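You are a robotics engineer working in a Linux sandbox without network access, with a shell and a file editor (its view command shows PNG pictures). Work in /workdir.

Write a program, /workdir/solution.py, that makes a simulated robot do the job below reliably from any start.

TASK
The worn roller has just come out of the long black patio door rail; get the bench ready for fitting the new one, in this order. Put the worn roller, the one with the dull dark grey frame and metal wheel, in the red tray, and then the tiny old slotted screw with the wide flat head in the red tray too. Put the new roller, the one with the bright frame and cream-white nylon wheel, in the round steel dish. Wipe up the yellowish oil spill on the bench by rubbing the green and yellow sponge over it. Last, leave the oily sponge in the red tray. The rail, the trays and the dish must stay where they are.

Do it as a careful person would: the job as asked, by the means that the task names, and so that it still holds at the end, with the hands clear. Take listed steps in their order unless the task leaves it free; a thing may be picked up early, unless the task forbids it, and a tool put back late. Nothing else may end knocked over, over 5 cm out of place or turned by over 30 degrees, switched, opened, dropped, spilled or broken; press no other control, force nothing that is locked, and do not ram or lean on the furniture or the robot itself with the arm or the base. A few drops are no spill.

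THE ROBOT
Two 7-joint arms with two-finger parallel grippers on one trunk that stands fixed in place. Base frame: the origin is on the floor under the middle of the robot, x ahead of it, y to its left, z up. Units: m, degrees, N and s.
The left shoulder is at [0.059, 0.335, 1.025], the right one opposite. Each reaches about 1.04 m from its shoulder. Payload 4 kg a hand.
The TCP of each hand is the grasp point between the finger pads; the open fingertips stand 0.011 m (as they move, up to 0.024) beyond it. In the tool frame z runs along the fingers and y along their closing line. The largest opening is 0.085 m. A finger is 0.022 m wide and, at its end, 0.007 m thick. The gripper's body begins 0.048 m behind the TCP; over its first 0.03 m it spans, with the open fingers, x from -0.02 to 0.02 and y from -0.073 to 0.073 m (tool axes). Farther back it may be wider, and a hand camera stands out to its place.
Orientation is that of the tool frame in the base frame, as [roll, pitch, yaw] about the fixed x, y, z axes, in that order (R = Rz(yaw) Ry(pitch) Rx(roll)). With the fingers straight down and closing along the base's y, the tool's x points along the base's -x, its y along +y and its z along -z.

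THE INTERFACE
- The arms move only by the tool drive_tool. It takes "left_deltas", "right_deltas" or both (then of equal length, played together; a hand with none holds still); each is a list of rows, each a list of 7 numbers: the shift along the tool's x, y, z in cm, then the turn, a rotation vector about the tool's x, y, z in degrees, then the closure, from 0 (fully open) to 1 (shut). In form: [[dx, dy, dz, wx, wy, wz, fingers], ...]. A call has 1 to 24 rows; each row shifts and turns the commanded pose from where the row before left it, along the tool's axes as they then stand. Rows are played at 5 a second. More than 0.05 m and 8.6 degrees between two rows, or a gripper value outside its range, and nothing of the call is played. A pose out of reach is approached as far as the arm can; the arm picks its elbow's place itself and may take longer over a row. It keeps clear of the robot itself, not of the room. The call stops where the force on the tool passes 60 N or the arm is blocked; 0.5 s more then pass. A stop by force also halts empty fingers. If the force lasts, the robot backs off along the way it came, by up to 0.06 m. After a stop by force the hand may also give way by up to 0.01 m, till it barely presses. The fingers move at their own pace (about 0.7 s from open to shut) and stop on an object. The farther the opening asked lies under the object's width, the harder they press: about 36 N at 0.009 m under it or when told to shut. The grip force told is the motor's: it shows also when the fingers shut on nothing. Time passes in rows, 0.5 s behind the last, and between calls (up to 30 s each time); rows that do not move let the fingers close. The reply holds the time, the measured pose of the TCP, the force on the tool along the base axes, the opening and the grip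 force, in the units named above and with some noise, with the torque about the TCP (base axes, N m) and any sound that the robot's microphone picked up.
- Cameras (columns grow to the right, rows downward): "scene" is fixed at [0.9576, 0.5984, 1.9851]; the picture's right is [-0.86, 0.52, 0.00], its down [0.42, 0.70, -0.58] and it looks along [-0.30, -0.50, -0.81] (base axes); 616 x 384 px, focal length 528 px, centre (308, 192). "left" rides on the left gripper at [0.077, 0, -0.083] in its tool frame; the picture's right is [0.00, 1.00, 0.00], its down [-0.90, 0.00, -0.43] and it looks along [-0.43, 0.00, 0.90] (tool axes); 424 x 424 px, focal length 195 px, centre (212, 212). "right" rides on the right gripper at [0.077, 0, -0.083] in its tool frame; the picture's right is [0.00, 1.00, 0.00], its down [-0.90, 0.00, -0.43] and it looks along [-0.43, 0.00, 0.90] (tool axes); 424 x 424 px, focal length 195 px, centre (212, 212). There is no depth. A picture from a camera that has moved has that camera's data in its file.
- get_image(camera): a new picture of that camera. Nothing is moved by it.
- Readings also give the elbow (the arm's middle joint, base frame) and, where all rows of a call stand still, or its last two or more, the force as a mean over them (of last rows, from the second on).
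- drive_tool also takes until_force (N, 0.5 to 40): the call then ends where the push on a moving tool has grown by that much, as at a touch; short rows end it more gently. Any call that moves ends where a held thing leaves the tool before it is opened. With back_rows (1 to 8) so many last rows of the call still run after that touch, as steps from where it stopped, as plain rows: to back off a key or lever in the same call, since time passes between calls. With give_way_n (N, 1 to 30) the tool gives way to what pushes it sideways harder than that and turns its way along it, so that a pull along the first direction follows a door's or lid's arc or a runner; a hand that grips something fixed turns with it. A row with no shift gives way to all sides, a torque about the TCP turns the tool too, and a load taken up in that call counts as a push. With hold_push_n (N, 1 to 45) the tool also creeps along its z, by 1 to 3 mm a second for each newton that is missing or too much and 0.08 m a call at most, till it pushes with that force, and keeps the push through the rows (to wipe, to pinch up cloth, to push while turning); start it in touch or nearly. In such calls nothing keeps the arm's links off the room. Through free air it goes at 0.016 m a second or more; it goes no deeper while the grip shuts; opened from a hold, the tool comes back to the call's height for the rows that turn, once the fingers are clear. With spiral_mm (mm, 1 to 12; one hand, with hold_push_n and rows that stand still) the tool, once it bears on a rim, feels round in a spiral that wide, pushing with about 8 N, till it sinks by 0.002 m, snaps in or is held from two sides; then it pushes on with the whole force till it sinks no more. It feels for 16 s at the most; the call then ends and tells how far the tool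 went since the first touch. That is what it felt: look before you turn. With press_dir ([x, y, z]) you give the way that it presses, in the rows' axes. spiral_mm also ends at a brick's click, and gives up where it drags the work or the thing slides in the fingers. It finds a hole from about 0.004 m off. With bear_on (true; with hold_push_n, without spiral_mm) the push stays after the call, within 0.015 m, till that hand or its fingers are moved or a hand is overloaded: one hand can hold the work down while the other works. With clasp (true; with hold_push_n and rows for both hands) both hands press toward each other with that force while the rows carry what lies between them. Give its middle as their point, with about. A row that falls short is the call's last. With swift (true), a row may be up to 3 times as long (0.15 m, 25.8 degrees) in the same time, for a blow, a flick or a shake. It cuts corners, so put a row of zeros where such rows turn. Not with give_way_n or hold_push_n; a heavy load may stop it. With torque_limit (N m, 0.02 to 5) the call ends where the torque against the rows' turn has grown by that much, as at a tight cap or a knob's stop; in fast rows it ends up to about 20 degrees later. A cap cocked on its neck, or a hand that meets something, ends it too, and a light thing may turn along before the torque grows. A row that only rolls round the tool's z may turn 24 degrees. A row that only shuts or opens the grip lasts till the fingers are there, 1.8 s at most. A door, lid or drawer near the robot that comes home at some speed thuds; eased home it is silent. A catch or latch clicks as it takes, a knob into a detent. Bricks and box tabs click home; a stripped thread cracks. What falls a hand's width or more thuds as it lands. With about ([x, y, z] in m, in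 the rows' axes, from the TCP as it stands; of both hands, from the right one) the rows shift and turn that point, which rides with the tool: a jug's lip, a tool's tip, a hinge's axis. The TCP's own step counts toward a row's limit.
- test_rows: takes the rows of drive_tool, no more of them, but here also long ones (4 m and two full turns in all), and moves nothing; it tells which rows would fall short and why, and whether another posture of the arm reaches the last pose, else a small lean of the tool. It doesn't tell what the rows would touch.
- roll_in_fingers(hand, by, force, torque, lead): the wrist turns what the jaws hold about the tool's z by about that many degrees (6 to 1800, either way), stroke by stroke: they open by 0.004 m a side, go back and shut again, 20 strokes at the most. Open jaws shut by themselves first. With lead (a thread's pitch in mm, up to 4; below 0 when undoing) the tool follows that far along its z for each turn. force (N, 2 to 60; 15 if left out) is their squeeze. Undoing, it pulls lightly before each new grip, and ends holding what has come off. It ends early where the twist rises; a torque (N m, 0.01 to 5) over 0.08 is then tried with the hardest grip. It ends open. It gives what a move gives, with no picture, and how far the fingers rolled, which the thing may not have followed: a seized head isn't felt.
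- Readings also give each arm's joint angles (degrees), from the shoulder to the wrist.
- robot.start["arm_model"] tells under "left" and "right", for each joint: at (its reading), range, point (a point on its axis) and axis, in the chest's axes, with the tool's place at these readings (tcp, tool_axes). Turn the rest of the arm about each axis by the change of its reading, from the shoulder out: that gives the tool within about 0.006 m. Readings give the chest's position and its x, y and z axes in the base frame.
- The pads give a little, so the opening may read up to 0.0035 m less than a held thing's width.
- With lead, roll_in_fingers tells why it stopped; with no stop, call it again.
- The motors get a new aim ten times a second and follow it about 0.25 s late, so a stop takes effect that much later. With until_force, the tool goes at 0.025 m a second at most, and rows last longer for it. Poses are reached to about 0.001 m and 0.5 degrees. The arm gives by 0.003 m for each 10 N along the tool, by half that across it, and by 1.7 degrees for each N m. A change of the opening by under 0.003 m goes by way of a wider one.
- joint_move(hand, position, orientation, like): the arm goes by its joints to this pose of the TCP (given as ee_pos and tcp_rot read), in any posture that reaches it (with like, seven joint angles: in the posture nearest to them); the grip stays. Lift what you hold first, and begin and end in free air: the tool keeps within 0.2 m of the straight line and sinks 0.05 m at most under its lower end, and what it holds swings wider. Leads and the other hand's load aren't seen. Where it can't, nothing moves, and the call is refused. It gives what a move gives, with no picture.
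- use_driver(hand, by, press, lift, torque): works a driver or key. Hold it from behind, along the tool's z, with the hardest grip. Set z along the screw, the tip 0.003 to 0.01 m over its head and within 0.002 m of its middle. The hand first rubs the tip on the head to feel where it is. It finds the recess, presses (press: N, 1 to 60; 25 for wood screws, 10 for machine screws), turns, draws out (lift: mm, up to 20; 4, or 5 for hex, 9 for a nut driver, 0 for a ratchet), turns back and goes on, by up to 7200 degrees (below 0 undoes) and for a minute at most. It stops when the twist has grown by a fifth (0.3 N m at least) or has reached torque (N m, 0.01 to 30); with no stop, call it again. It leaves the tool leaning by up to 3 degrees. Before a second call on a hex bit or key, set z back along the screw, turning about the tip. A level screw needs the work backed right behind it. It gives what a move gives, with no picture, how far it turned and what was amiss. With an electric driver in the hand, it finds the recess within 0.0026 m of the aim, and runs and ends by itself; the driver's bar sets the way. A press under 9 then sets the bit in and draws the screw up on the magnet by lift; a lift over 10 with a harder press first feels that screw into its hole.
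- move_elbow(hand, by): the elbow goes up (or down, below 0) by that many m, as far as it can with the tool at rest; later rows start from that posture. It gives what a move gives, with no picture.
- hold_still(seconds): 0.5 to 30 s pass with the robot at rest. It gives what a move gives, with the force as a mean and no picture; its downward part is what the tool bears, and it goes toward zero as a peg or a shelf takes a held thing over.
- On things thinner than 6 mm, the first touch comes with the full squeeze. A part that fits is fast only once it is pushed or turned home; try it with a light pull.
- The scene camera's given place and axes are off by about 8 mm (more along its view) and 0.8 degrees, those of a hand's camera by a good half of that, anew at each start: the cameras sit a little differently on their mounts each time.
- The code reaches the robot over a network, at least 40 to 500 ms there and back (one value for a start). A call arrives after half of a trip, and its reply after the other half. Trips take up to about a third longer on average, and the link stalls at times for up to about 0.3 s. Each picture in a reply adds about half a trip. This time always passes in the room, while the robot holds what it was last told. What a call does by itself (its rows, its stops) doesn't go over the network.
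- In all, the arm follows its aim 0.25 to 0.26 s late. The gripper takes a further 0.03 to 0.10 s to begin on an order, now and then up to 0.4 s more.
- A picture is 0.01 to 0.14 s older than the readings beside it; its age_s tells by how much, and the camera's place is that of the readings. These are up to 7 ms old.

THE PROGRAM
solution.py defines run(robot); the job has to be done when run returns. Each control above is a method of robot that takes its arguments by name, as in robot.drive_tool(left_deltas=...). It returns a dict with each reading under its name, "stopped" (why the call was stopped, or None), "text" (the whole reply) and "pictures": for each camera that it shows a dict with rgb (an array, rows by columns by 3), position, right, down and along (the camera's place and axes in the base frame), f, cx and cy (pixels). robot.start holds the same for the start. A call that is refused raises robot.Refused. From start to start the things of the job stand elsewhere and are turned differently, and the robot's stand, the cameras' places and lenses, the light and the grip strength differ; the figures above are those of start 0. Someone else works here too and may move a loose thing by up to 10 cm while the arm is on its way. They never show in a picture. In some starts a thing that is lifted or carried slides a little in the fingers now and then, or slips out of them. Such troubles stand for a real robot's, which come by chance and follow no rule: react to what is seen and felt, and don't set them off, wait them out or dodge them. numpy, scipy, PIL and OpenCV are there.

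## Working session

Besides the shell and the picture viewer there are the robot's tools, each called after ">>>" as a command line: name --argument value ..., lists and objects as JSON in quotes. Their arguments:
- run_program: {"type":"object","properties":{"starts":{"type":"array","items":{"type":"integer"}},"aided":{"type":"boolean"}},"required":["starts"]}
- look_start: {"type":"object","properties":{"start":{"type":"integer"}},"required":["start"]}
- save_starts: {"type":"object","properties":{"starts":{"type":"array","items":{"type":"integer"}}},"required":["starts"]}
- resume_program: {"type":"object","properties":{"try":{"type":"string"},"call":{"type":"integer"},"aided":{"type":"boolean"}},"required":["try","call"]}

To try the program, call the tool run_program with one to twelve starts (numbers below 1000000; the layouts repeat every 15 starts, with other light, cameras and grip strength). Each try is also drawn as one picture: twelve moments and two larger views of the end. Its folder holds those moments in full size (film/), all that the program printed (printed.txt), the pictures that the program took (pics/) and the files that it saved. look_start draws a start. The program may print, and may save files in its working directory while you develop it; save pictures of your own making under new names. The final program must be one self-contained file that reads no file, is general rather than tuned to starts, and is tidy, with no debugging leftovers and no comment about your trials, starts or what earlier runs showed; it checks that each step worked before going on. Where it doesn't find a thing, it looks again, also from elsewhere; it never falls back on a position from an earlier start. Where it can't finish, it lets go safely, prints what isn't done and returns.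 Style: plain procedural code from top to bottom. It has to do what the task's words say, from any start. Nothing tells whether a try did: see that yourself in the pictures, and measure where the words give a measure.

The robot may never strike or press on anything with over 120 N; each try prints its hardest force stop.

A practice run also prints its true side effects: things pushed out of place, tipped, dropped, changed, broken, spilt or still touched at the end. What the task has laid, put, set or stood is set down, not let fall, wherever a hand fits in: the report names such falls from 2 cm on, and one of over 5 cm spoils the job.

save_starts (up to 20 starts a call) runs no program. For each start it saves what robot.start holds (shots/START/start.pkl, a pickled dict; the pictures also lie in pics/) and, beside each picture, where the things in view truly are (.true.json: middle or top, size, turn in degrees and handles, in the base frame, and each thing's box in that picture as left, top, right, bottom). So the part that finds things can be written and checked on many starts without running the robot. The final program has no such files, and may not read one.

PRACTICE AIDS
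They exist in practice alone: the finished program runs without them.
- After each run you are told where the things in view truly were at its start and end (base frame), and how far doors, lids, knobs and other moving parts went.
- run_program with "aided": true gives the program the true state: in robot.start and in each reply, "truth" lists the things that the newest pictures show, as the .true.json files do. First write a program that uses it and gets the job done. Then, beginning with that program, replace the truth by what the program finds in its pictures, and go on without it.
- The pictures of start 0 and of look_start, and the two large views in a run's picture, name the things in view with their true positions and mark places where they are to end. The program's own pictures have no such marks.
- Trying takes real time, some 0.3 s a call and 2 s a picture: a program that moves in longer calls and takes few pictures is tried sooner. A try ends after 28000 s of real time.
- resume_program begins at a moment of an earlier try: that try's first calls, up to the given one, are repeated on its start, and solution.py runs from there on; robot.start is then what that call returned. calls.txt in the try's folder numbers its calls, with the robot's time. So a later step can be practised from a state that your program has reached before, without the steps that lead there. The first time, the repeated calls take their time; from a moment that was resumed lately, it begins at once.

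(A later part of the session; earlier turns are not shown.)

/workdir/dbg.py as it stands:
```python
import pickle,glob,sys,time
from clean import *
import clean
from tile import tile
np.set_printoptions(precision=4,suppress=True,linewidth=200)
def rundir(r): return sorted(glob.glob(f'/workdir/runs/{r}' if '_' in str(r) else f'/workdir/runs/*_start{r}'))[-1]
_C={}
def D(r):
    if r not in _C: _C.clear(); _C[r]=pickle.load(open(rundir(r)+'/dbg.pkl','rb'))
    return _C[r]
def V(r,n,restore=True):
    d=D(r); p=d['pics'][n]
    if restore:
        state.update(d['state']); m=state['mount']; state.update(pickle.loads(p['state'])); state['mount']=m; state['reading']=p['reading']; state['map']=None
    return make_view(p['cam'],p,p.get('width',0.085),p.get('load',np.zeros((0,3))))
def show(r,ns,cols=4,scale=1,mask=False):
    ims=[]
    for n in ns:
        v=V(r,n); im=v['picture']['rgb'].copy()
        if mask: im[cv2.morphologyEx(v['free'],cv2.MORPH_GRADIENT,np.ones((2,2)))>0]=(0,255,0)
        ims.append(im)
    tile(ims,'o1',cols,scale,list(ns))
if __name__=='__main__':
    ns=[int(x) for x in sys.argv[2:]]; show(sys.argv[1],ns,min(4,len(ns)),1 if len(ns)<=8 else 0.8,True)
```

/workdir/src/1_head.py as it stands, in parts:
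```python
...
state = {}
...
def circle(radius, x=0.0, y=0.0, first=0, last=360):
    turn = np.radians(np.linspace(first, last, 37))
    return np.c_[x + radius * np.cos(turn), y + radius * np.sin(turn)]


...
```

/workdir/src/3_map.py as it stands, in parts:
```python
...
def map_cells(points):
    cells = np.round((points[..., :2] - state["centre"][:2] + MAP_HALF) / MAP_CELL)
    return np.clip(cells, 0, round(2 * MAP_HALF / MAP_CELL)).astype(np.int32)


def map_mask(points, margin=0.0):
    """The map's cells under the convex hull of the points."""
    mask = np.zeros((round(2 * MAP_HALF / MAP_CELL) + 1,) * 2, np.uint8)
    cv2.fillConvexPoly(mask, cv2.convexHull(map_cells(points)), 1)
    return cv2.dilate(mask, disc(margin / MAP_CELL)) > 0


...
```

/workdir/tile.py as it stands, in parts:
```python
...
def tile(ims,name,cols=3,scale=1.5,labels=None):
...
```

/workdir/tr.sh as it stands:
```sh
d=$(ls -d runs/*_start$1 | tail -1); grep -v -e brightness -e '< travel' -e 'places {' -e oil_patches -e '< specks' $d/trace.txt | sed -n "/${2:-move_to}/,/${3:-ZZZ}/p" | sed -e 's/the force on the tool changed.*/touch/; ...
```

```bash
cd /workdir && cat src/6_look.py src/7_task.py
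```

```text
# ---------------------------------------------------------------- getting to know the bench

def find_work_area():
    """The middle of the work and the way the bench faces, roughly, from the fixed camera."""
    ahead = np.array([0.65, 0.0, state["bench"]])
    state.update(centre=ahead, facing=0.0)
    view = make_view("scene", state["robot"].get_image(camera="scene")["pictures"]["scene"])
    for tray in outline_places("red tray", [view], ahead, 0.85, state["bench"]):
        spills = [patch.mean(0) for patch in oil_patches([view], tray["at"], 0.4, 0.001)]
        state["centre"] = min(spills, key=lambda point: apart(point, tray["at"]), default=(tray["at"] + ahead) / 2)
        toward = bearing(state["centre"])
        state["facing"] = toward + (tray["yaw"] - toward + 45) % 90 - 45


def survey(height):
    """Pictures of the whole work area by both hands."""
    views = []
    for hand in HANDS:
        side = side_of(hand)
        set_opening(hand, WIDE_OPEN)
        for ahead, aside, turn, pitch in SURVEY:
            eye = state["centre"] + spin(state["facing"]) @ [ahead, side * aside - 0.01, height]
            views.append(look_from(hand, eye, side * turn, pitch))
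    return views


def guess_bench_height(views):
    """The bench height at which the views agree best on the red tray's rim."""
    grid = level_grid(state["centre"], SEARCH_RADIUS, 0.005, state["bench"])
    for patch in patches(share(views, "red", grid)[0] > 0.6, grid, 100)[:1]:
        fits = [fit for rise in np.arange(-0.06, 0.061, 0.005)
                for fit in outline_places("red tray", views, patch.mean(0), 0.06, state["bench"] + rise)]
        if fits:
            return max(fits, key=lambda fit: fit["score"])["at"][2]
    return state["bench"]


def find_things(views):
    """Notes where everything is. Returns the names of what the views do not show."""
    state["centre"][2] = state["bench"]
    centre, places = state["centre"], state["places"]
    fixtures = {name: next((place for place in outline_places(name, views, centre, SEARCH_RADIUS, state["bench"])
                            if place["score"] > SHAPES[name]["least"]), None) for name in ("red tray", "dish")}
    fixtures["rail"] = find_rail(views)
    if not all(fixtures.values()):
        return [name for name, place in fixtures.items() if not place]
    places.clear()
    places.update(fixtures)
    places["board"] = dict(places["rail"], at=placed(places["rail"], [RAIL_OVERHANG + 0.075, -0.009])[0])
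    state["scrap"] = [local(places["red tray"], lump)[:, :2] for lump in lumps_in_tray(views)]
    for name in ("blue tray", "sponge", "screwdriver", "new roller", "worn roller"):
        place = spot(name, views, centre, SEARCH_RADIUS)
        if place:
            places[name] = place
    spills = oil_patches(without_things(views), centre, 0.25, 0.0006)
    missing = [name for name in ("sponge", "new roller", "worn roller") if name not in places] + ["oil spill"] * (not spills)
    if not missing:
        state["spill"] = min(spills, key=lambda patch: apart(patch.mean(0), centre))
        state["clutter"] = map_clutter(views)
        state["marks"] = [point for strength, point in specks(without_things(views), centre, SEARCH_RADIUS, centre[2] + 0.01)
                          if strength > 0.02]
        build_map()
    return missing


def feel_bench():
    """The bench's height, by touching it where it is bare."""
    hand, grid = state["working"], map_grid()
    space = state["map"][1].copy()
    for point in state["marks"] + [state["spill"].mean(0)]:
        space = np.minimum(space, np.linalg.norm(grid - point, axis=-1) - 0.04)
    space[(np.linalg.norm(grid - shoulder(hand), axis=-1) > 0.68) | ~on_bench(grid, 0.08)] = 0
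    worth = np.minimum(space, 0.06) - 0.02 * np.linalg.norm(grid - state["centre"], axis=-1)
    point = grid.reshape(-1, 3)[worth.argmax()] + finger_reach(0) * UP
    touch = np.r_[point, outward(hand, point), 0]
    state["opening"][hand] = 0.0
    travel(hand, shifted(touch, 0.02 * UP))
    if not go(hand, shifted(touch, -0.025 * UP), 0.0025, until_force=4):
        raise GiveUp("the bench is not where it was seen")
    height = pose_of(hand)[2] - finger_reach(0)
    go(hand, shifted(touch, 0.07 * UP), 0.03)
    return height


def get_to_know_bench():
    for hand in HANDS:
        park(hand)
    find_work_area()
    views = [make_view(hand, state["robot"].start["pictures"][hand]) for hand in HANDS]
    for height in (0.27, 0.34, 0.23):
        views += survey(height)
        for _ in range(2):
            state["mount"] = {}
            state["mount"] = calibrate([make_view(view["camera"], view["picture"]) for view in views])
            views = [make_view(view["camera"], view["picture"]) for view in views]
            before, state["bench"] = state["bench"], guess_bench_height(views[2:])
            if abs(before - state["bench"]) < 0.012:
                break
        missing = find_things(views[2:])
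        if not missing:
            state["bench"] = feel_bench()
            missing = find_things(views[2:])
        if not missing:
            return
    raise GiveUp("not found: " + ", ".join(missing))


def look_round(point, height, turns):
    """Pictures of this point from several sides."""
    hand = state["working"]
    if hand is None or apart(shoulder(hand), point) > 0.75:
        hand = nearest_hand(point)
    build_map()
    views = []
    for turn in turns:
        offset = spin(outward(hand, point) + turn) @ [0.3 * height, 0, height]
        views.append(look_from(hand, np.r_[point[:2], state["bench"]] + offset, turn / 2))
    return views


def search(name, centre):
    """Finds a thing anew that is not where it was last seen: first round about, then all over the bench."""
    views = look_round(centre, 0.24, (-80, 80))
    place = spot(name, views, centre, 0.19)
    for height in (0.27, 0.22):
        if not place:
            views += survey(height)
            place = spot(name, views, centre, 0.19) or spot(name, views, state["centre"], SEARCH_RADIUS)
    if not place:
        raise GiveUp(f"the {name} is nowhere to be seen")
    return place


def look_before(hand, pose, opening=WIDE_OPEN):
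    """A picture from this pose, with the fingers out of the way if there is room."""
    build_map()
    state["opening"][hand] = WIDE_OPEN if room(posed(hand_points(WIDE_OPEN), pose)) > 0.005 else opening
    travel(hand, pose)
    return look(hand)


def seen_again(name, views):
    """Brings the thing's place up to date. Returns whether it still is where it was."""
    place = state["places"][name]
    pixel = project(views[-1], place["at"][None, None] + 0.012 * UP)
    if name == "screw" and not sight(without_things(views[-1:], name, container_at(place["at"]))[0], pixel, 1):
        return True
    seen = spot(name, views[-1:], place["at"], 0.015)
    if seen and len(views) > 1 and apart(seen["at"], place["at"]) < 0.004:
        seen = spot(name, views, seen["at"], 0.008) or seen
    state["places"][name] = seen or search(name, place["at"])
    return bool(seen)


def identify_screw():
    """Looks closely at the specks of the first look round, till one proves to be the screw."""
    marks = list(state["marks"])
    for k, mark in enumerate(marks[:4]):
        views = look_round(mark, 0.19, (-80, 80))
        state["marks"] = marks[:k] + marks[k + 1:]
        heads = [spot("screw", [view], mark, 0.012) for view in views]
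        if all(head and head["score"] for head in heads) and apart(heads[0]["at"], heads[1]["at"]) < 0.003:
            state["places"]["screw"] = heads[0]
            return True
        state["marks"] = marks
        place = spot("screw", views, mark, 0.12)
        if place:
            state["places"]["screw"] = place
            return True
    return False


# ---------------------------------------------------------------- picking up and setting down

def close_on(name, grip):
    """Goes in from the hovering pose, grips and lifts. Returns whether the thing is held."""
    hand, pose, way, wanted = grip["hand"], grip["pose"], grip["way"], GRIPS[name]
    set_opening(hand, grip["opening"])
    go(hand, shifted(pose, HOVER * way))
    bumped = go(hand, shifted(pose, 0.02 * way), 0.005, until_force=5)
    if not bumped:
        settle(hand, shifted(pose, 0.02 * way))
        bumped = go(hand, pose, 0.004, until_force=4)
    if bumped and np.linalg.norm(pose_of(hand)[:3] - pose[:3]) < 0.004:
        bumped = go(hand, shifted(pose_of(hand), 0.004 * way))
    if not bumped:
        set_opening(hand, wanted["squeeze"], 4)
        if grips_something(hand, name) and width_of(hand) < wanted["width"] + 0.008:
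            state["held"] = holding(name, hand, pose_of(hand))
            state["places"].pop(name)
            go(hand, shifted(pose_of(hand), 0.003 * UP + HOVER * way), 0.01)
            return True
        set_opening(hand, grip["opening"])
    go(hand, shifted(pose, HOVER * way))
    return False


def drag_nearer(name):
    """Slides a thing that cannot be gripped where it lies, with the fingertips on its top."""
    drag = "handle" in GRIPS[name] and plan_drag(name)
    if not drag:
        raise GiveUp(f"the {name} is out of reach")
    hand, track = drag
    place = state["places"][name]
    if not seen_again(name, [look_before(hand, shifted(track[0], 0.07 * UP))]):
        return
    set_opening(hand, GRIPS[name]["spread"])
    go(hand, shifted(track[0], 0.015 * UP))
    settle(hand, shifted(track[0], 0.015 * UP))
    go(hand, shifted(track[0], -0.008 * UP), 0.002, until_force=3)
    sunk = (pose_of(hand)[2] - track[0][2]) * UP
    press(hand, [shifted(pose, sunk) for pose in track[:1] * 2 + track], 4)
    go(hand, shifted(track[-1], 0.05 * UP))
    set_opening(hand, WIDE_OPEN)
    expected = place["at"] + track[-1][:3] - track[0][:3]
    state["places"][name] = spot(name, [look(hand)], expected, 0.05) or search(name, expected)


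def pick_up(name, target):
    """Ends with the thing in a hand. Returns where that hand is to take it."""
    views = []
    for _ in range(30):
        grip = plan_grip(name, target)
        if not grip:
            views = []
            if name == "screw":
                sweep_under_rail()
            else:
                drag_nearer(name)
        elif len(views) < 2:
            lookout = shifted(grip["pose"], HOVER * grip["way"])
            if not views:
                lookout = shifted(lookout, 0.03 * UP - 0.035 * tool_axes(lookout)[:, 2])
            views.append(look_before(grip["hand"], lookout, grip["opening"]))
            views = views if seen_again(name, views) else []
        elif close_on(name, grip):
            return grip["goal"]
        else:
            views = []
    raise GiveUp(f"the {name} could not be gripped")


def set_down(pose):
    """Lowers the held thing till it rests, lets go and draws back."""
    held = state["held"]
    hand, name = held["hand"], held["name"]
    travel(hand, shifted(pose, 0.045 * UP))
    settle(hand, shifted(pose, 0.045 * UP))
    go(hand, shifted(pose, 0.012 * UP), 0.005, until_force=4) or go(hand, shifted(pose, -0.004 * UP), 0.002, until_force=3)
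    here = pose_of(hand)
    place = dict(at=posed(held["foot"], here), yaw=here[3] + held["turn"], side=held["side"], score=0.0)
    state["held"] = None
    set_opening(hand, GRIPS[name]["release"], 3)
    state["places"][name] = place
    go(hand, shifted(here, 0.06 * UP), 0.012)


def look_past_load(point):
    """A picture of the point, taken so that the held thing does not hide it."""
    hand = state["held"]["hand"]
    pose = pose_of(hand)
    pose[2] += state["bench"] + 0.075 - posed(load_of(hand), pose)[:, 2].min()
    pose[3] = outward(hand, point) + np.clip(wrap(pose[3] - outward(hand, point)), -60, 60)
    eye = posed(CAMERA_AT, pose)
    ahead = (eye[2] - point[2]) * np.tan(np.radians(0.8 * pose[4]))
    travel(hand, shifted(pose, (point - eye - spin(pose[3]) @ [ahead, 0, 0]) * [1, 1, 0]))
    return look(hand)


def check_container(name):
    """Looks whether the tray or the dish still stands where it did, and notes it if not."""
    places = state["places"]
    known = places[name]
    seen = spot(name, [look_past_load(known["at"] + 0.03 * UP)], known["at"], 0.12)
    if seen and seen["score"] > SHAPES[name]["least"] + 0.1 and apart(seen["at"], known["at"]) > 0.004:
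        for other in [other for other in GRIPS if other in places and container_at(places[other]["at"]) == name]:
            places[other] = dict(places[other], at=places[other]["at"] + seen["at"] - known["at"])
        places[name] = dict(seen, yaw=known["yaw"] + wrap(2 * (seen["yaw"] - known["yaw"])) / 2)


def deliver(target):
    """Sets the held thing down in the target or, if this grip does not allow that, at a handy spot of the bench."""
    build_map()
    if target in ("red tray", "dish"):
        check_container(target)
        build_map()
    for goal in (target, "bench"):
        pose = plan_landing(state["held"], goal)[0]
        if pose is not None:
            return set_down(pose)
    raise GiveUp(f"there is no room for the {state['held']['name']}")


def look_after(name):
    """Looks where the thing lies that was just let go."""
    hand, left_at = state["working"], state["places"][name]["at"]
    set_opening(hand, WIDE_OPEN)
    state["places"][name] = spot(name, [look(hand)], left_at, 0.035) or search(name, left_at)


def lies_in(name, target):
    place = state["places"][name]
    if target == "home":
        return apart(place["at"], state["home"]["at"]) < 0.03 and abs(wrap(place["yaw"] - state["home"]["yaw"])) < 18
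    return container_at(place["at"]) == target


def recover():
    """After a slip: lifts the empty hand clear and finds where the thing has gone."""
    held, state["held"] = state["held"], None
    hand, name = held["hand"], held["name"]
    print(f"The {name} slipped out of the fingers.")
    here = pose_of(hand)
    go(hand, shifted(here, 0.05 * UP))
    set_opening(hand, WIDE_OPEN)
    state["places"][name] = search(name, posed(held["foot"], here))


def move_to(name, target):
    for _ in range(7):
        try:
            deliver(target if state["held"] else pick_up(name, target))
            look_after(name)
        except Slipped:
            recover()
        if lies_in(name, target):
            return
    raise GiveUp(f"the {name} did not get to its place")


# ---------------------------------------------------------------- the job

def sweep_under_rail():
    """Borrows the screwdriver to sweep out the gap under the rail, where no finger fits, and finds the screw."""
    if "screwdriver" not in state["places"] or state["sweeps"] >= 3:
        raise GiveUp("the screw cannot be got at")
    state["sweeps"] += 1
    state.setdefault("home", state["places"]["screwdriver"])
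    state["places"].pop("screw", None)
    for _ in range(5):
        try:
            goal = pick_up("screwdriver", "rail")
            build_map()
            hand, poses = state["held"]["hand"], plan_sweep(state["held"])[0]
            if goal == "rail" and poses:
                sweep(hand, poses)
                break
            deliver("bench")
        except Slipped:
            recover()
    move_to("screwdriver", "home")
    end = state["places"]["rail"]["at"]
    state["marks"] = [mark for mark in state["marks"] if apart(mark, end) > 0.12]
    state["places"]["screw"] = search("screw", placed(state["places"]["rail"], [-0.06, 0])[0])


def sweep(hand, poses):
    travel(hand, shifted(poses[0], 0.06 * UP))
    go(hand, shifted(poses[0], 0.008 * UP), 0.008)
    settle(hand, poses[0])
    for k, pose in enumerate(poses[1:]):
        if go(hand, pose, 0.004, until_force=4):
            for back in poses[k::-1]:
                go(hand, back, 0.004)
            break
    here = pose_of(hand)
    go(hand, shifted(here, spin(here[3] + state["held"]["turn"]) @ [-0.01, 0, 0.06]), 0.008)


def put_screw_away():
    if not identify_screw():
        sweep_under_rail()
    move_to("screw", "red tray")


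def rub(patch):
    """Rubs the held sponge to and fro over the patch, coming from its end."""
    held = state["held"]
    hand = held["hand"]
    build_map()
    (x, y), size, yaw = cv2.minAreaRect(patch[:, :2].astype(np.float32))
    strokes = np.array([[1.3, 0], [-1, 0], [-1, 1], [1, 1], [1, -1], [-1, -1], [-1, 0], [1, 0], [-1, 0], [0, 0]])
    best, best_cost = None, np.inf
    for scale, end, heading in product((1, 0.7, 0.4), (0, 180), range(0, 360, 15)):
        area = dict(at=np.array([x, y, state["bench"]]), yaw=yaw + 90 * (size[1] > size[0]) + end, side=1)
        corners = placed(area, strokes * scale * [max(size) / 2 + 0.012, min(size) / 3])
        poses = [carrying_pose(held, np.zeros(3), corner, heading) for corner in corners]
        if all(reachable(hand, pose) for pose in poses):
            gap = min(room(posed(hand_cloud(hand), pose) + 0.003 * UP) for pose in poses)
            cost = max(strain(hand, pose) for pose in poses) + 3 * tightness(gap - 0.005) - 60 * scale
            if cost < best_cost:
                best, best_cost = poses, cost
    if not best:
        return False
    travel(hand, shifted(best[0], 0.02 * UP))
    go(hand, shifted(best[0], -0.008 * UP), 0.003, until_force=4)
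    sunk = (pose_of(hand)[2] - best[0][2]) * UP
    press(hand, [shifted(pose, sunk) for a, b in zip(best, best[1:]) for pose in steps_between(hand, a, b, 0.012)], 6)
    go(hand, shifted(pose_of(hand), 0.05 * UP))
    return True


def oil_left():
    """The points of the spill that still show oil."""
    spill = state["spill"]
    view = look_past_load(spill.mean(0))
    drops = oil_patches(without_things([view]), spill.mean(0), 0.08, 0.00002)
    drops = [drop for drop in drops if min(apart(drop.mean(0), point) for point in spill) < 0.012]
    return np.vstack(drops + [np.zeros((0, 3))])


def wipe_spill():
    patch = state["spill"]
    for _ in range(8):
        try:
            if not state["held"]:
                pick_up("sponge", "red tray")
            if not rub(patch):
                deliver("bench")
                continue
            patch = oil_left()
            if not len(patch):
                return
        except Slipped:
            recover()
    raise GiveUp("some oil will not come off")


def finish():
    """Sets down whatever is still held and takes the hands clear."""
    try:
        if state["held"]:
            deliver("home" if state["held"]["name"] == "screwdriver" else "bench")
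    except (GiveUp, Slipped):
        state["held"] = None
    if state["working"]:
        park(state["working"])


def run(robot):
    state.clear()
    state.update(robot=robot, reading=robot.start, mount={}, bench=USUAL_BENCH_HEIGHT, places={}, map=None, held=None,
                 working=None, opening=dict.fromkeys(HANDS, WIDE_OPEN), marks=[], scrap=[], sweeps=0)
    to_do = ["worn roller into the red tray", "screw into the red tray", "new roller into the dish",
             "wiping up the oil", "sponge into the red tray"]
    try:
        get_to_know_bench()
        move_to("worn roller", "red tray")
        to_do.pop(0)
        put_screw_away()
        to_do.pop(0)
        move_to("new roller", "dish")
        to_do.pop(0)
        wipe_spill()
        to_do.pop(0)
        move_to("sponge", "red tray")
        print("The job is done.")
    except (GiveUp, robot.Refused) as reason:
        print(f"Stopped: {reason}. Not done: {'; '.join(to_do)}.")
    finish()
```

```bash
cd /workdir && cat debug.py exphead.py bexp.sh tile.py; sh tr.sh 14 put_screw_away | head -80
```

```text
# ---- development wrapper
import pickle as _pk, time as _t, traceback as _tb
_L=[]; _F=[None]; _D=[0]
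def _fmt(x):
    if isinstance(x,np.ndarray): return np.array2string(x,precision=4,suppress_small=True,max_line_width=300) if x.size<9 else f'<{x.shape}>'
    if isinstance(x,dict):
        if 'light' in x: return 'v%s'%x['picture'].get('n','')
        return '{'+' '.join(f'{k}={_fmt(v)}' for k,v in x.items())+'}'
    if isinstance(x,(list,tuple)): return '['+','.join(_fmt(v) for v in x[:5])+']'
    if isinstance(x,(float,np.floating)): return f'{x:.4g}'
    return str(x)
def _log(*a):
    _F[0].write('  '*_D[0]+' '.join(a)+'\n'); _F[0].flush()
def _trace(n,pre):
    f=globals()[n]
    def g(*a,**k):
        if pre: _log('>',n,*map(_fmt,a))
        _D[0]+=1; t=_t.time()
        try: r=f(*a,**k)
        finally: _D[0]-=1
        _log('<',n,*([] if pre else map(_fmt,a)),'=>',_fmt(r),'(%.1fs)'%(_t.time()-t) if _t.time()-t>3 else '')
        if n=='find_things': _log('   places',_fmt(state['places']),_fmt(state['marks']))
        return r
    globals()[n]=g
for _n in 'spot specks plan_grip guess_bench_height feel_bench find_things brightness travel oil_left oil_patches plan_drag lump'.split():
    if _n in globals(): _trace(_n,False)
for _n in 'search identify_screw close_on pick_up set_down deliver look_after move_to wipe rub drag_nearer sweep_under_rail sweep recover check_load'.split():
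    if _n in globals(): _trace(_n,True)
class _R:
    def __init__(s,r): s.r=r; s.start=r.start; s.Refused=r.Refused; s.n=0
    def get_image(s,camera):
        o=s.r.get_image(camera=camera); s.n+=1; p=o['pictures'][camera]
        p.update(n=len(_L),cam=camera,truth=o.get('truth'),call=s.n)
        if camera!='scene': p.update(width=width_of(camera),load=load_of(camera),pose=pose_of(camera))
        p['state']=_pk.dumps({k:v for k,v in state.items() if k not in('robot','map','reading','clutter','survey')})
        p['reading']={k:v for k,v in state['reading'].items() if k!='pictures'}
        _L.append(p); _log(f'#{s.n} pic v{p["n"]}',camera); return o
    def __getattr__(s,name):
        def f(**k):
            o=getattr(s.r,name)(**k); s.n+=1
            h='left' if 'left_deltas' in k or k.get('hand')=='left' else 'right'
            if h+'_ee_pos' in o:
                _log(f'#{s.n}',name[:5],h,str(len(k.get(h+'_deltas',[]))),' '.join(f'{a}={b}' for a,b in k.items() if a in('until_force','hold_push_n')),'t',str(o['time']),str(o[h+'_ee_pos']),'F',str(o[h+'_wrist_force']),'w',str(o[h+'_width']),'g',str(o[h+'_grasp_force']),str(o['stopped'] or '')[:110],*[f'{a}:{b}' for a,b in o.items() if 'sound' in a or 'heard' in a])
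            return o
        return f
_run=run
def run(robot):
    _L.clear(); _F[0]=open('trace.txt','w'); _D[0]=0
    try: _run(_R(robot))
    except Exception: print(_tb.format_exc()[-900:])
    finally:
        _pk.dump(dict(pics=_L,state={k:v for k,v in state.items() if k not in('robot','map','reading','survey')}),open('dbg.pkl','wb')); _F[0].close()

def _restore(robot,d,n):
    d=_pk.load(open('/workdir/runs/'+d+'/dbg.pkl','rb')); state.update(d['state']); state.update(_pk.loads(d['pics'][n]['state'])); state.update(robot=robot,reading=d['pics'][n]['reading']); build_map()
def _tr(robot,name,cam='scene'):
    t=[t for t in robot.get_image(camera=cam)['truth'] if t['name'].endswith(name)]
    return [(x['centre'],x.get('yaw'),x.get('tilt'),x.get('size')) for x in t]
cat src/*.py debug.py exphead.py exp.py > solution.py
import cv2,numpy as np
def tile(ims,name,cols=3,scale=1.5,labels=None):
    out=[]
    H=max(i.shape[0] for i in ims);W=max(i.shape[1] for i in ims)
    for k,im in enumerate(ims):
        if im.ndim==2: im=np.dstack([im]*3)
        c=np.zeros((H,W,3),np.uint8); c[:im.shape[0],:im.shape[1]]=np.clip(im,0,255).astype(np.uint8)[:,:,::-1]
        c=cv2.resize(c,None,fx=scale,fy=scale,interpolation=cv2.INTER_CUBIC if scale>=1 else cv2.INTER_AREA)
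        cv2.putText(c,str(labels[k] if labels else k),(5,18),0,.6,(0,0,255),2); out.append(c)
    while len(out)%cols: out.append(out[0]*0)
    cv2.imwrite('/workdir/v/'+name+'.png',np.vstack([np.hstack(out[i:i+cols]) for i in range(0,len(out),cols)]))
```

```bash
cd /workdir && grep -n 'places {' runs/015_start14/trace.txt | tail -1 | cut -c1-1500; sed -n '/identify_screw/,$p' runs/015_start14/trace.txt | grep -v -e '< travel' -e brightness | cut -c1-260 | head -70
```

```text
68:   places {red tray={at=[0.7787 0.2204 0.8595] side=1 score=0.6113 yaw=89.99} dish={at=[ 0.5762 -0.211   0.8595] side=1 score=0.5136 yaw=0} rail={at=[0.5793 0.0986 0.8595] yaw=89.99 side=1 edge=0.08} board={at=[0.5883 0.2826 0.8595] yaw=89.99 side=1 edge=0.08} blue tray={at=[0.9338 0.0539 0.8595] side=1 score=0.5538 yaw=0.03537} sponge={at=[0.8178 0.0703 0.8595] side=1 score=0.4305 yaw=89.97} screwdriver={at=[ 0.8505 -0.1949  0.8595] side=1 score=0.7005 yaw=173.4} new roller={at=[ 0.9935 -0.0867  0.8595] side=1 score=0.4243 yaw=127.5} worn roller={at=[0.5674 0.1327 0.9115] side=1 score=0.3821 yaw=-70.65}} [[0.5167 0.0354 0.8695],[ 0.5597 -0.3296  0.8695]]
> identify_screw
    #51 drive left 9  t 155.1 [0.4806, 0.0339, 0.95] F [0.3, 0.2, 1.4] w 0.0854 g 0.1 
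  #52 pic v15 left
    #53 drive left 14  t 159.4 [0.5067, 0.0671, 0.949] F [0.2, -0.6, 0.2] w 0.0854 g 0.0 
  #54 pic v16 left
    < specks [v15] [0.5167 0.0354 0.8695] 0.012 0.8695 => [[0.06654,[0.5157 0.0364 0.8695]]] 
  < spot screw [v15] [0.5167 0.0354 0.8695] 0.012 => None 
    < specks [v16] [0.5167 0.0354 0.8695] 0.012 0.8695 => [[0.05428,[0.5127 0.0364 0.8695]]] 
  < spot screw [v16] [0.5167 0.0354 0.8695] 0.012 => None 
    < specks [v15,v16] [0.5167 0.0354 0.8695] 0.12 0.8695 => [[0.06088,[0.5157 0.0364 0.8695]],[0.006274,[0.5787 0.0934 0.8695]],[0.005397,[0.5707 0.0934 0.8695]],[0.005213,[0.5407 0.1214 0.8695]],[0.003904,[0.5407 0.1304 0.8695]]] 
  < spot screw [v15,v16] [0.5167 0.0354 0.8695] 0.12 => None 
      #55 drive left 13  t 163.8 [0.3622, 0.4532, 1.165] F [-0.1, 0.0, 0.5] w 0.0854 g 0.0 
    #56 drive right 9  t 166.5 [0.5327, -0.3473, 0.9496] F [0.5, 0.1, 0.1] w 0.0853 g 0.0 
  #57 pic v17 right
    #58 drive right 14  t 170.8 [0.5337, -0.3133, 0.9492] F [-0.5, -1.0, 0.2] w 0.0853 g 0.1 
  #59 pic v18 right
    < specks [v17] [ 0.5597 -0.3296  0.8695] 0.012 0.8695 => [[0.03896,[ 0.5547 -0.3366  0.8695]]] 
  < spot screw [v17] [ 0.5597 -0.3296  0.8695] 0.012 => None 
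    < specks [v18] [ 0.5597 -0.3296  0.8695] 0.012 0.8695 => [[0.0002018,[ 0.5567 -0.3396  0.8695]]] 
  < spot screw [v18] [ 0.5597 -0.3296  0.8695] 0.012 => None 
    < specks [v17,v18] [ 0.5597 -0.3296  0.8695] 0.12 0.8695 => [[0.02685,[ 0.5557 -0.3416  0.8695]],[0.01502,[ 0.5857 -0.4326  0.8695]],[0.007853,[ 0.5557 -0.2916  0.8695]],[0.00595,[ 0.5987 -0.2916  0.8695]],[0.005704,[ 0.5177 -0.4286  0.8695]]] 
  < spot screw [v17,v18] [ 0.5597 -0.3296  0.8695] 0.12 => None 
< identify_screw => False (23.5s)
> sweep_under_rail
  > pick_up screwdriver rail
    < plan_grip screwdriver rail => {hand=right pose=[  0.8965  -0.2002   0.8883 353.4087  36.    ] opening=0.056 way=[-0.5839  0.0675  0.809 ] cost=20.94 goal=bench} 
      #60 drive right 10  t 176.0 [0.8458, -0.1928, 0.991] F [-0.5, -0.4, -0.8] w 0.0853 g 0.0 
    #61 pic v19 right
    < spot screwdriver [v19] [ 0.8505 -0.1949  0.8595] 0.015 => {at=[ 0.8508 -0.1945  0.8595] side=1 score=0.6928 yaw=173.1} 
    < plan_grip screwdriver rail => {hand=right pose=[  0.8967  -0.2001   0.8883 353.0862  36.    ] opening=0.056 way=[-0.5835  0.0708  0.809 ] cost=18.31 goal=bench} 
      #62 drive right 3  t 179.3 [0.8679, -0.1957, 0.9278] F [-0.7, -0.1, 0.3] w 0.0853 g 0.1 
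    #63 pic v20 right
    < spot screwdriver [v20] [ 0.8508 -0.1945  0.8595] 0.015 => {at=[ 0.8507 -0.1945  0.8595] side=1 score=0.6924 yaw=173} 
    < spot screwdriver [v19,v20] [ 0.8507 -0.1945  0.8595] 0.008 => {at=[ 0.8507 -0.1945  0.8595] side=1 score=0.6934 yaw=173} 
    < plan_grip screwdriver rail => {hand=right pose=[  0.8967  -0.2001   0.8883 352.9937  36.    ] opening=0.056 way=[-0.5834  0.0717  0.809 ] cost=18.3 goal=bench} 
    > close_on screwdriver {hand=right pose=[  0.8967  -0.2001   0.8883 352.9937  36.    ] opening=0.056 way=[-0.5834  0.0717  0.809 ] cost=18.3 goal=bench}
      #64 drive right 3  t 183.1 [0.8678, -0.1957, 0.9275] F [-0.4, -0.3, 0.6] w 0.0564 g 0.0 
      #65 drive right 1  t 184.2 [0.8678, -0.1965, 0.9279] F [0.4, -1.0, 0.4] w 0.0564 g 0.1 
      #66 drive right 6 until_force=5 t 186.3 [0.8844, -0.2003, 0.9029] F [-0.3, 0.2, 0.3] w 0.0564 g 0.1 
      #67 drive right 1 until_force=6 t 187.7 [0.885, -0.1988, 0.9047] F [-0.5, -0.8, 0.0] w 0.0564 g 0.0 
      #68 drive right 6 until_force=4 t 189.8 [0.8973, -0.1991, 0.8885] F [0.0, 0.5, -1.3] w 0.0564 g 0.1 
      #69 drive right 6  t 192.5 [0.8971, -0.1992, 0.8887] F [0.0, 0.1, -0.4] w 0.0262 g 36.0 
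      #70 drive right 6  t 194.6 [0.8677, -0.1961, 0.9315] F [0.2, -0.1, -0.9] w 0.0262 g 36.0 
    < close_on => True (15.3s)
  < pick_up => bench (29.1s)
  > deliver bench
    > set_down [  0.6881  -0.0705   0.8887 374.988   36.1   ]
        #71 drive right 13  t 198.7 [0.6884, -0.0699, 0.9344] F [1.3, -0.7, -0.8] w 0.0262 g 36.2 
      #72 drive right 7 until_force=4 t 201.0 [0.6877, -0.0701, 0.8993] F [-0.3, 0.2, -1.2] w 0.0262 g 36.0 
      #73 drive right 8 until_force=3 t 203.8 [0.6885, -0.0708, 0.8888] F [-0.4, 0.5, 1.7] w 0.0262 g 35.8 stopped in row 8 (right hand): the force on the tool changed by as much as was asked; the commanded pose now l
      #74 drive right 5  t 206.1 [0.6884, -0.0714, 0.8891] F [0.5, 0.2, -0.5] w 0.0364 g 0.1 
      #75 drive right 5  t 207.9 [0.6894, -0.0708, 0.9488] F [-0.2, -0.5, -0.1] w 0.0364 g 0.0 
    < set_down => None (16.9s)
  < deliver => None (17.3s)
  > pick_up screwdriver rail
    < plan_grip screwdriver rail => {hand=right pose=[  0.6959  -0.0698   0.8872 374.9169   4.    ] opening=0.056 way=[-0.0674 -0.018   0.9976] cost=2.157 goal=bench} 
      #76 drive right 6  t 212.0 [0.6895, -0.0713, 0.9997] F [0.3, 0.4, 0.2] w 0.0849 g 0.2 
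    #77 pic v21 right
    < spot screwdriver [v21] [ 0.6437 -0.0837  0.8596] 0.015 => {at=[ 0.6425 -0.0829  0.8595] side=1 score=0.7049 yaw=-164.9} 
    < plan_grip screwdriver rail => {hand=right pose=[ 0.6947 -0.0688  0.8871 15.1267  4.    ] opening=0.056 way=[-0.0673 -0.0182  0.9976] cost=2.075 goal=bench} 
      #78 drive right 3  t 215.8 [0.6913, -0.0688, 0.9366] F [-0.1, 0.9, -0.6] w 0.0849 g 0.1 
    #79 pic v22 right
    < spot screwdriver [v22] [ 0.6425 -0.0829  0.8595] 0.015 => {at=[ 0.6421 -0.0834  0.8595] side=1 score=0.7115 yaw=-164.7} 
    < spot screwdriver [v21,v22] [ 0.6421 -0.0834  0.8595] 0.008 => {at=[ 0.6422 -0.0834  0.8595] side=1 score=0.7085 yaw=-164.7} 
    < plan_grip screwdriver rail => {hand=right pose=[ 0.6943 -0.0691  0.8871 15.3274  4.    ] opening=0.056 way=[-0.0673 -0.0184  0.9976] cost=2.083 goal=bench} 
    > close_on screwdriver {hand=right pose=[ 0.6943 -0.0691  0.8871 15.3274  4.    ] opening=0.056 way=[-0.0673 -0.0184  0.9976] cost=2.083 goal=bench}
      #80 drive right 3  t 220.0 [0.6919, -0.0689, 0.9373] F [-0.2, -0.3, -0.4] w 0.0561 g 0.1 
      #81 drive right 1  t 221.2 [0.6908, -0.0704, 0.9366] F [0.5, 0.0, 0.4] w 0.0561 g 0.2 
      #82 drive right 6 until_force=5 t 223.3 [0.6929, -0.0697, 0.9084] F [0.2, 0.1, 0.2] w 0.0561 g 0.1 
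      #83 drive right 1 until_force=6 t 224.4 [0.6934, -0.0693, 0.9067] F [0.3, 1.0, 0.0] w 0.0561 g 0.1 
```

```bash
cd /workdir && cat > /tmp/a.py <<'E'
import sys; sys.path.insert(0,'/workdir')
from dbg import *
v=[V(14,n) for n in (15,16)]
c=state['clutter']
im=np.clip(c*5000,0,255); im[(c>0)&(c<0.02)]=120
im=np.dstack([im]*3); p=map_cells(np.array([0.5157,0.0364])); cv2.circle(im,tuple(map(int,p)),6,(255,0,0))
tile([v[0]['picture']['rgb'],v[1]['picture']['rgb'],im],'o1',3,1)
print(c[map_mask(np.array([[0.5157,0.0364,.87]]),0.008)])
E
python /tmp/a.py;  sed -n '/identify_screw/,$p' runs/015_start13/trace.txt | grep -v -e '< travel' -e brightness -e 'spot screwd' -e plan_grip | sed 's/  */ /g' | cut -c1-200 | sed -n '1,200p' | grep -v -e 'drive .* [0-9]* t ' | head -90
```

```text
[0.    0.    0.    0.    0.    0.    0.    0.    0.    0.    0.    0.    0.    0.    0.    0.    0.    0.    0.    0.006 0.011 0.011 0.    0.    0.    0.    0.    0.    0.006 0.006 0.011 0.    0.011
 0.    0.    0.    0.    0.    0.006 0.    0.    0.    0.    0.    0.    0.    0.    0.    0.    0.    0.    0.    0.    0.    0.    0.    0.   ]
> identify_screw
 #52 pic v15 left
 #54 pic v16 left
 < specks [v15] [ 0.6304 -0.0245 0.8697] 0.012 0.8697 => [[0.01669,[ 0.6394 -0.0285 0.8697]],[0.0004868,[ 0.6214 -0.0175 0.8697]]] 
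 < spot screw [v15] [ 0.6304 -0.0245 0.8697] 0.012 => None 
 < specks [v16] [ 0.6304 -0.0245 0.8697] 0.012 0.8697 => [[0.0154,[ 0.6414 -0.0255 0.8697]]] 
 < spot screw [v16] [ 0.6304 -0.0245 0.8697] 0.012 => None 
 < specks [v15,v16] [ 0.6304 -0.0245 0.8697] 0.12 0.8697 => [[0.02467,[ 0.6244 -0.0845 0.8697]],[0.01669,[ 0.6394 -0.0285 0.8697]],[0.007153,[0.6354 0.0835 0.8697]],[0.006511,[ 0.5994 -0.0665 0.8697]]
 < spot screw [v15,v16] [ 0.6304 -0.0245 0.8697] 0.12 => None 
< identify_screw => False (7.6s)
> sweep_under_rail
 > pick_up screwdriver rail
 #57 pic v17 right
 #59 pic v18 right
 > close_on screwdriver {hand=right pose=[ 0.7997 -0.2514 0.8887 352.9884 16. ] opening=0.056 way=[-0.2736 0.0336 0.9613] cost=8.206 goal=bench}
 #62 drive right 6 until_force=5 t 155.8 [0.796, -0.2498, 0.9067] F [-0.2, -1.4, 0.6] w 0.0563 g 0.1 
 #63 drive right 1 until_force=6 t 156.7 [0.7943, -0.2509, 0.9074] F [0.2, -0.6, 0.0] w 0.0564 g 0.0 
 #64 drive right 5 until_force=4 t 158.2 [0.7989, -0.2531, 0.8895] F [-0.2, 0.5, -0.4] w 0.0559 g 0.1 
 < close_on => True (14.9s)
 < pick_up => bench (34.0s)
 > deliver bench
 > set_down [ 0.6794 -0.1569 0.8901 359.9971 15.8002]
 #68 drive right 7 until_force=4 t 166.9 [0.6811, -0.1584, 0.901] F [-0.1, 0.4, -1.0] w 0.0254 g 37.3 
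 #69 drive right 8 until_force=3 t 169.0 [0.6793, -0.1573, 0.8917] F [-0.3, 0.1, -0.1] w 0.0254 g 37.4 stopped in row 8 (right hand): the force on the tool changed by as much as was asked; the command
 < set_down => None (13.5s)
 < deliver => None (14.0s)
 > pick_up screwdriver rail
 #73 pic v19 right
 #75 pic v20 right
 > close_on screwdriver {hand=right pose=[ 0.684 -0.1575 0.8866 0.0088 0. ] opening=0.056 way=[-0. -0. 1.] cost=0.2841 goal=bench}
 #78 drive right 7 until_force=5 t 184.8 [0.6832, -0.1586, 0.908] F [0.1, -0.9, 0.4] w 0.0564 g 0.0 
 #79 drive right 1 until_force=6 t 185.5 [0.6845, -0.1573, 0.9066] F [0.6, 0.0, 1.3] w 0.0564 g 0.0 
 #80 drive right 6 until_force=4 t 187.3 [0.685, -0.1569, 0.8872] F [0.6, -0.3, 0.0] w 0.0564 g 0.1 
 < close_on => True (12.4s)
 < pick_up => bench (23.7s)
 > deliver bench
 > set_down [ 0.6853 -0.1549 0.8874 359.9971 0.1 ]
 #84 drive right 1 until_force=6 t 193.8 [0.6855, -0.155, 0.9329] F [0.7, -1.3, -0.6] w 0.0255 g 37.7 
 #85 drive right 7 until_force=4 t 195.7 [0.6854, -0.1551, 0.899] F [-0.4, 0.3, -1.7] w 0.0255 g 37.0 
 #86 drive right 8 until_force=3 t 198.0 [0.6856, -0.1549, 0.888] F [-0.3, -0.2, 0.4] w 0.0255 g 37.6 stopped in row 8 (right hand): the force on the tool changed by as much as was asked; the commande
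 < set_down => None (12.6s)
 < deliver => None (13.2s)
 > pick_up screwdriver rail
 #90 pic v21 right
 #92 pic v22 right
 > close_on screwdriver {hand=right pose=[ 0.6854 -0.1555 0.8866 359.9994 0. ] opening=0.056 way=[-0. -0. 1.] cost=0.2888 goal=bench}
 #95 drive right 7 until_force=5 t 212.1 [0.6842, -0.1552, 0.9076] F [0.8, -1.2, 0.1] w 0.0566 g 0.1 
 #96 drive right 1 until_force=6 t 212.8 [0.6859, -0.1558, 0.9066] F [0.2, 0.0, 0.7] w 0.0566 g 0.1 
 #97 drive right 6 until_force=4 t 214.6 [0.6843, -0.1554, 0.8863] F [-0.9, -0.4, 0.2] w 0.0566 g 0.1 
 < close_on => True (11.2s)
 < pick_up => bench (20.3s)
 > deliver bench
 > set_down [ 0.6836 -0.1549 0.8866 359.9971 0.2 ]
 #101 drive right 7 until_force=4 t 222.4 [0.683, -0.1553, 0.8984] F [0.0, -0.3, -2.1] w 0.0255 g 37.6 
 #102 drive right 8 until_force=3 t 224.8 [0.6854, -0.1534, 0.8864] F [-0.6, 0.1, 1.1] w 0.0255 g 37.4 stopped in row 8 (right hand): the force on the tool changed by as much as was asked; the command
 < set_down => None (10.0s)
 < deliver => None (10.5s)
 > pick_up screwdriver rail
 #106 pic v23 right
 #108 pic v24 right
 > close_on screwdriver {hand=right pose=[ 0.6857 -0.154 0.8866 0.0036 0. ] opening=0.056 way=[-0. -0. 1.] cost=0.2881 goal=bench}
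 #111 drive right 6 until_force=5 t 238.5 [0.6867, -0.1536, 0.9048] F [-0.5, -0.3, -0.1] w 0.0568 g 0.0 
 #112 drive right 1 until_force=6 t 239.3 [0.6861, -0.1544, 0.9075] F [-0.6, -0.9, 0.8] w 0.0568 g 0.0 
 #113 drive right 6 until_force=4 t 241.0 [0.6843, -0.1543, 0.8857] F [0.5, 0.1, 0.3] w 0.0568 g 0.1 
 < close_on => True (10.5s)
 < pick_up => bench (19.2s)
 > deliver bench
 > set_down [ 0.6831 -0.1552 0.8853 359.9971 0. ]
 #117 drive right 7 until_force=4 t 249.0 [0.6826, -0.1548, 0.8964] F [0.2, -0.1, -1.5] w 0.0255 g 37.2 
 #118 drive right 8 until_force=3 t 251.3 [0.6839, -0.1549, 0.8854] F [0.0, -0.9, 0.0] w 0.0255 g 37.7 stopped in row 8 (right hand): the force on the tool changed by as much as was asked; the command
 < set_down => None (9.0s)
 < deliver => None (9.6s)
 > pick_up screwdriver rail
 #122 pic v25 right
 #124 pic v26 right
 > close_on screwdriver {hand=right pose=[ 0.6854 -0.1552 0.8866 0.0095 0. ] opening=0.056 way=[-0. -0. 1.] cost=0.2889 goal=bench}
 #127 drive right 6 until_force=5 t 265.0 [0.6873, -0.157, 0.9061] F [0.0, 0.5, 0.6] w 0.0566 g 0.0 
 #128 drive right 1 until_force=6 t 265.7 [0.6857, -0.1551, 0.9076] F [0.1, -0.1, 0.5] w 0.0566 g 0.0 
 #129 drive right 6 until_force=4 t 267.5 [0.6849, -0.1552, 0.8856] F [-0.2, -0.1, -0.4] w 0.0566 g 0.0 
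 < close_on => True (10.6s)
 < pick_up => bench (19.6s)
 > deliver bench
 > set_down [ 0.6839 -0.1553 0.8857 359.9971 -0.1 ]
 #133 drive right 1 until_force=6 t 274.2 [0.6836, -0.1552, 0.9311] F [-0.1, -0.3, -0.9] w 0.0257 g 37.8 
 #134 drive right 7 until_force=4 t 276.1 [0.6834, -0.1581, 0.8976] F [-0.4, 0.3, -1.6] w 0.0257 g 37.2 
 #135 drive right 9 until_force=3 t 278.4 [0.6836, -0.1557, 0.8856] F [1.2, -0.1, -0.4] w 0.0257 g 37.4 stopped in row 9 (right hand): the force on the tool changed by as much as was asked; the comman
 < set_down => None (10.1s)
 < deliver => None (10.6s)
 > move_to screwdriver home
 > pick_up screwdriver home
```

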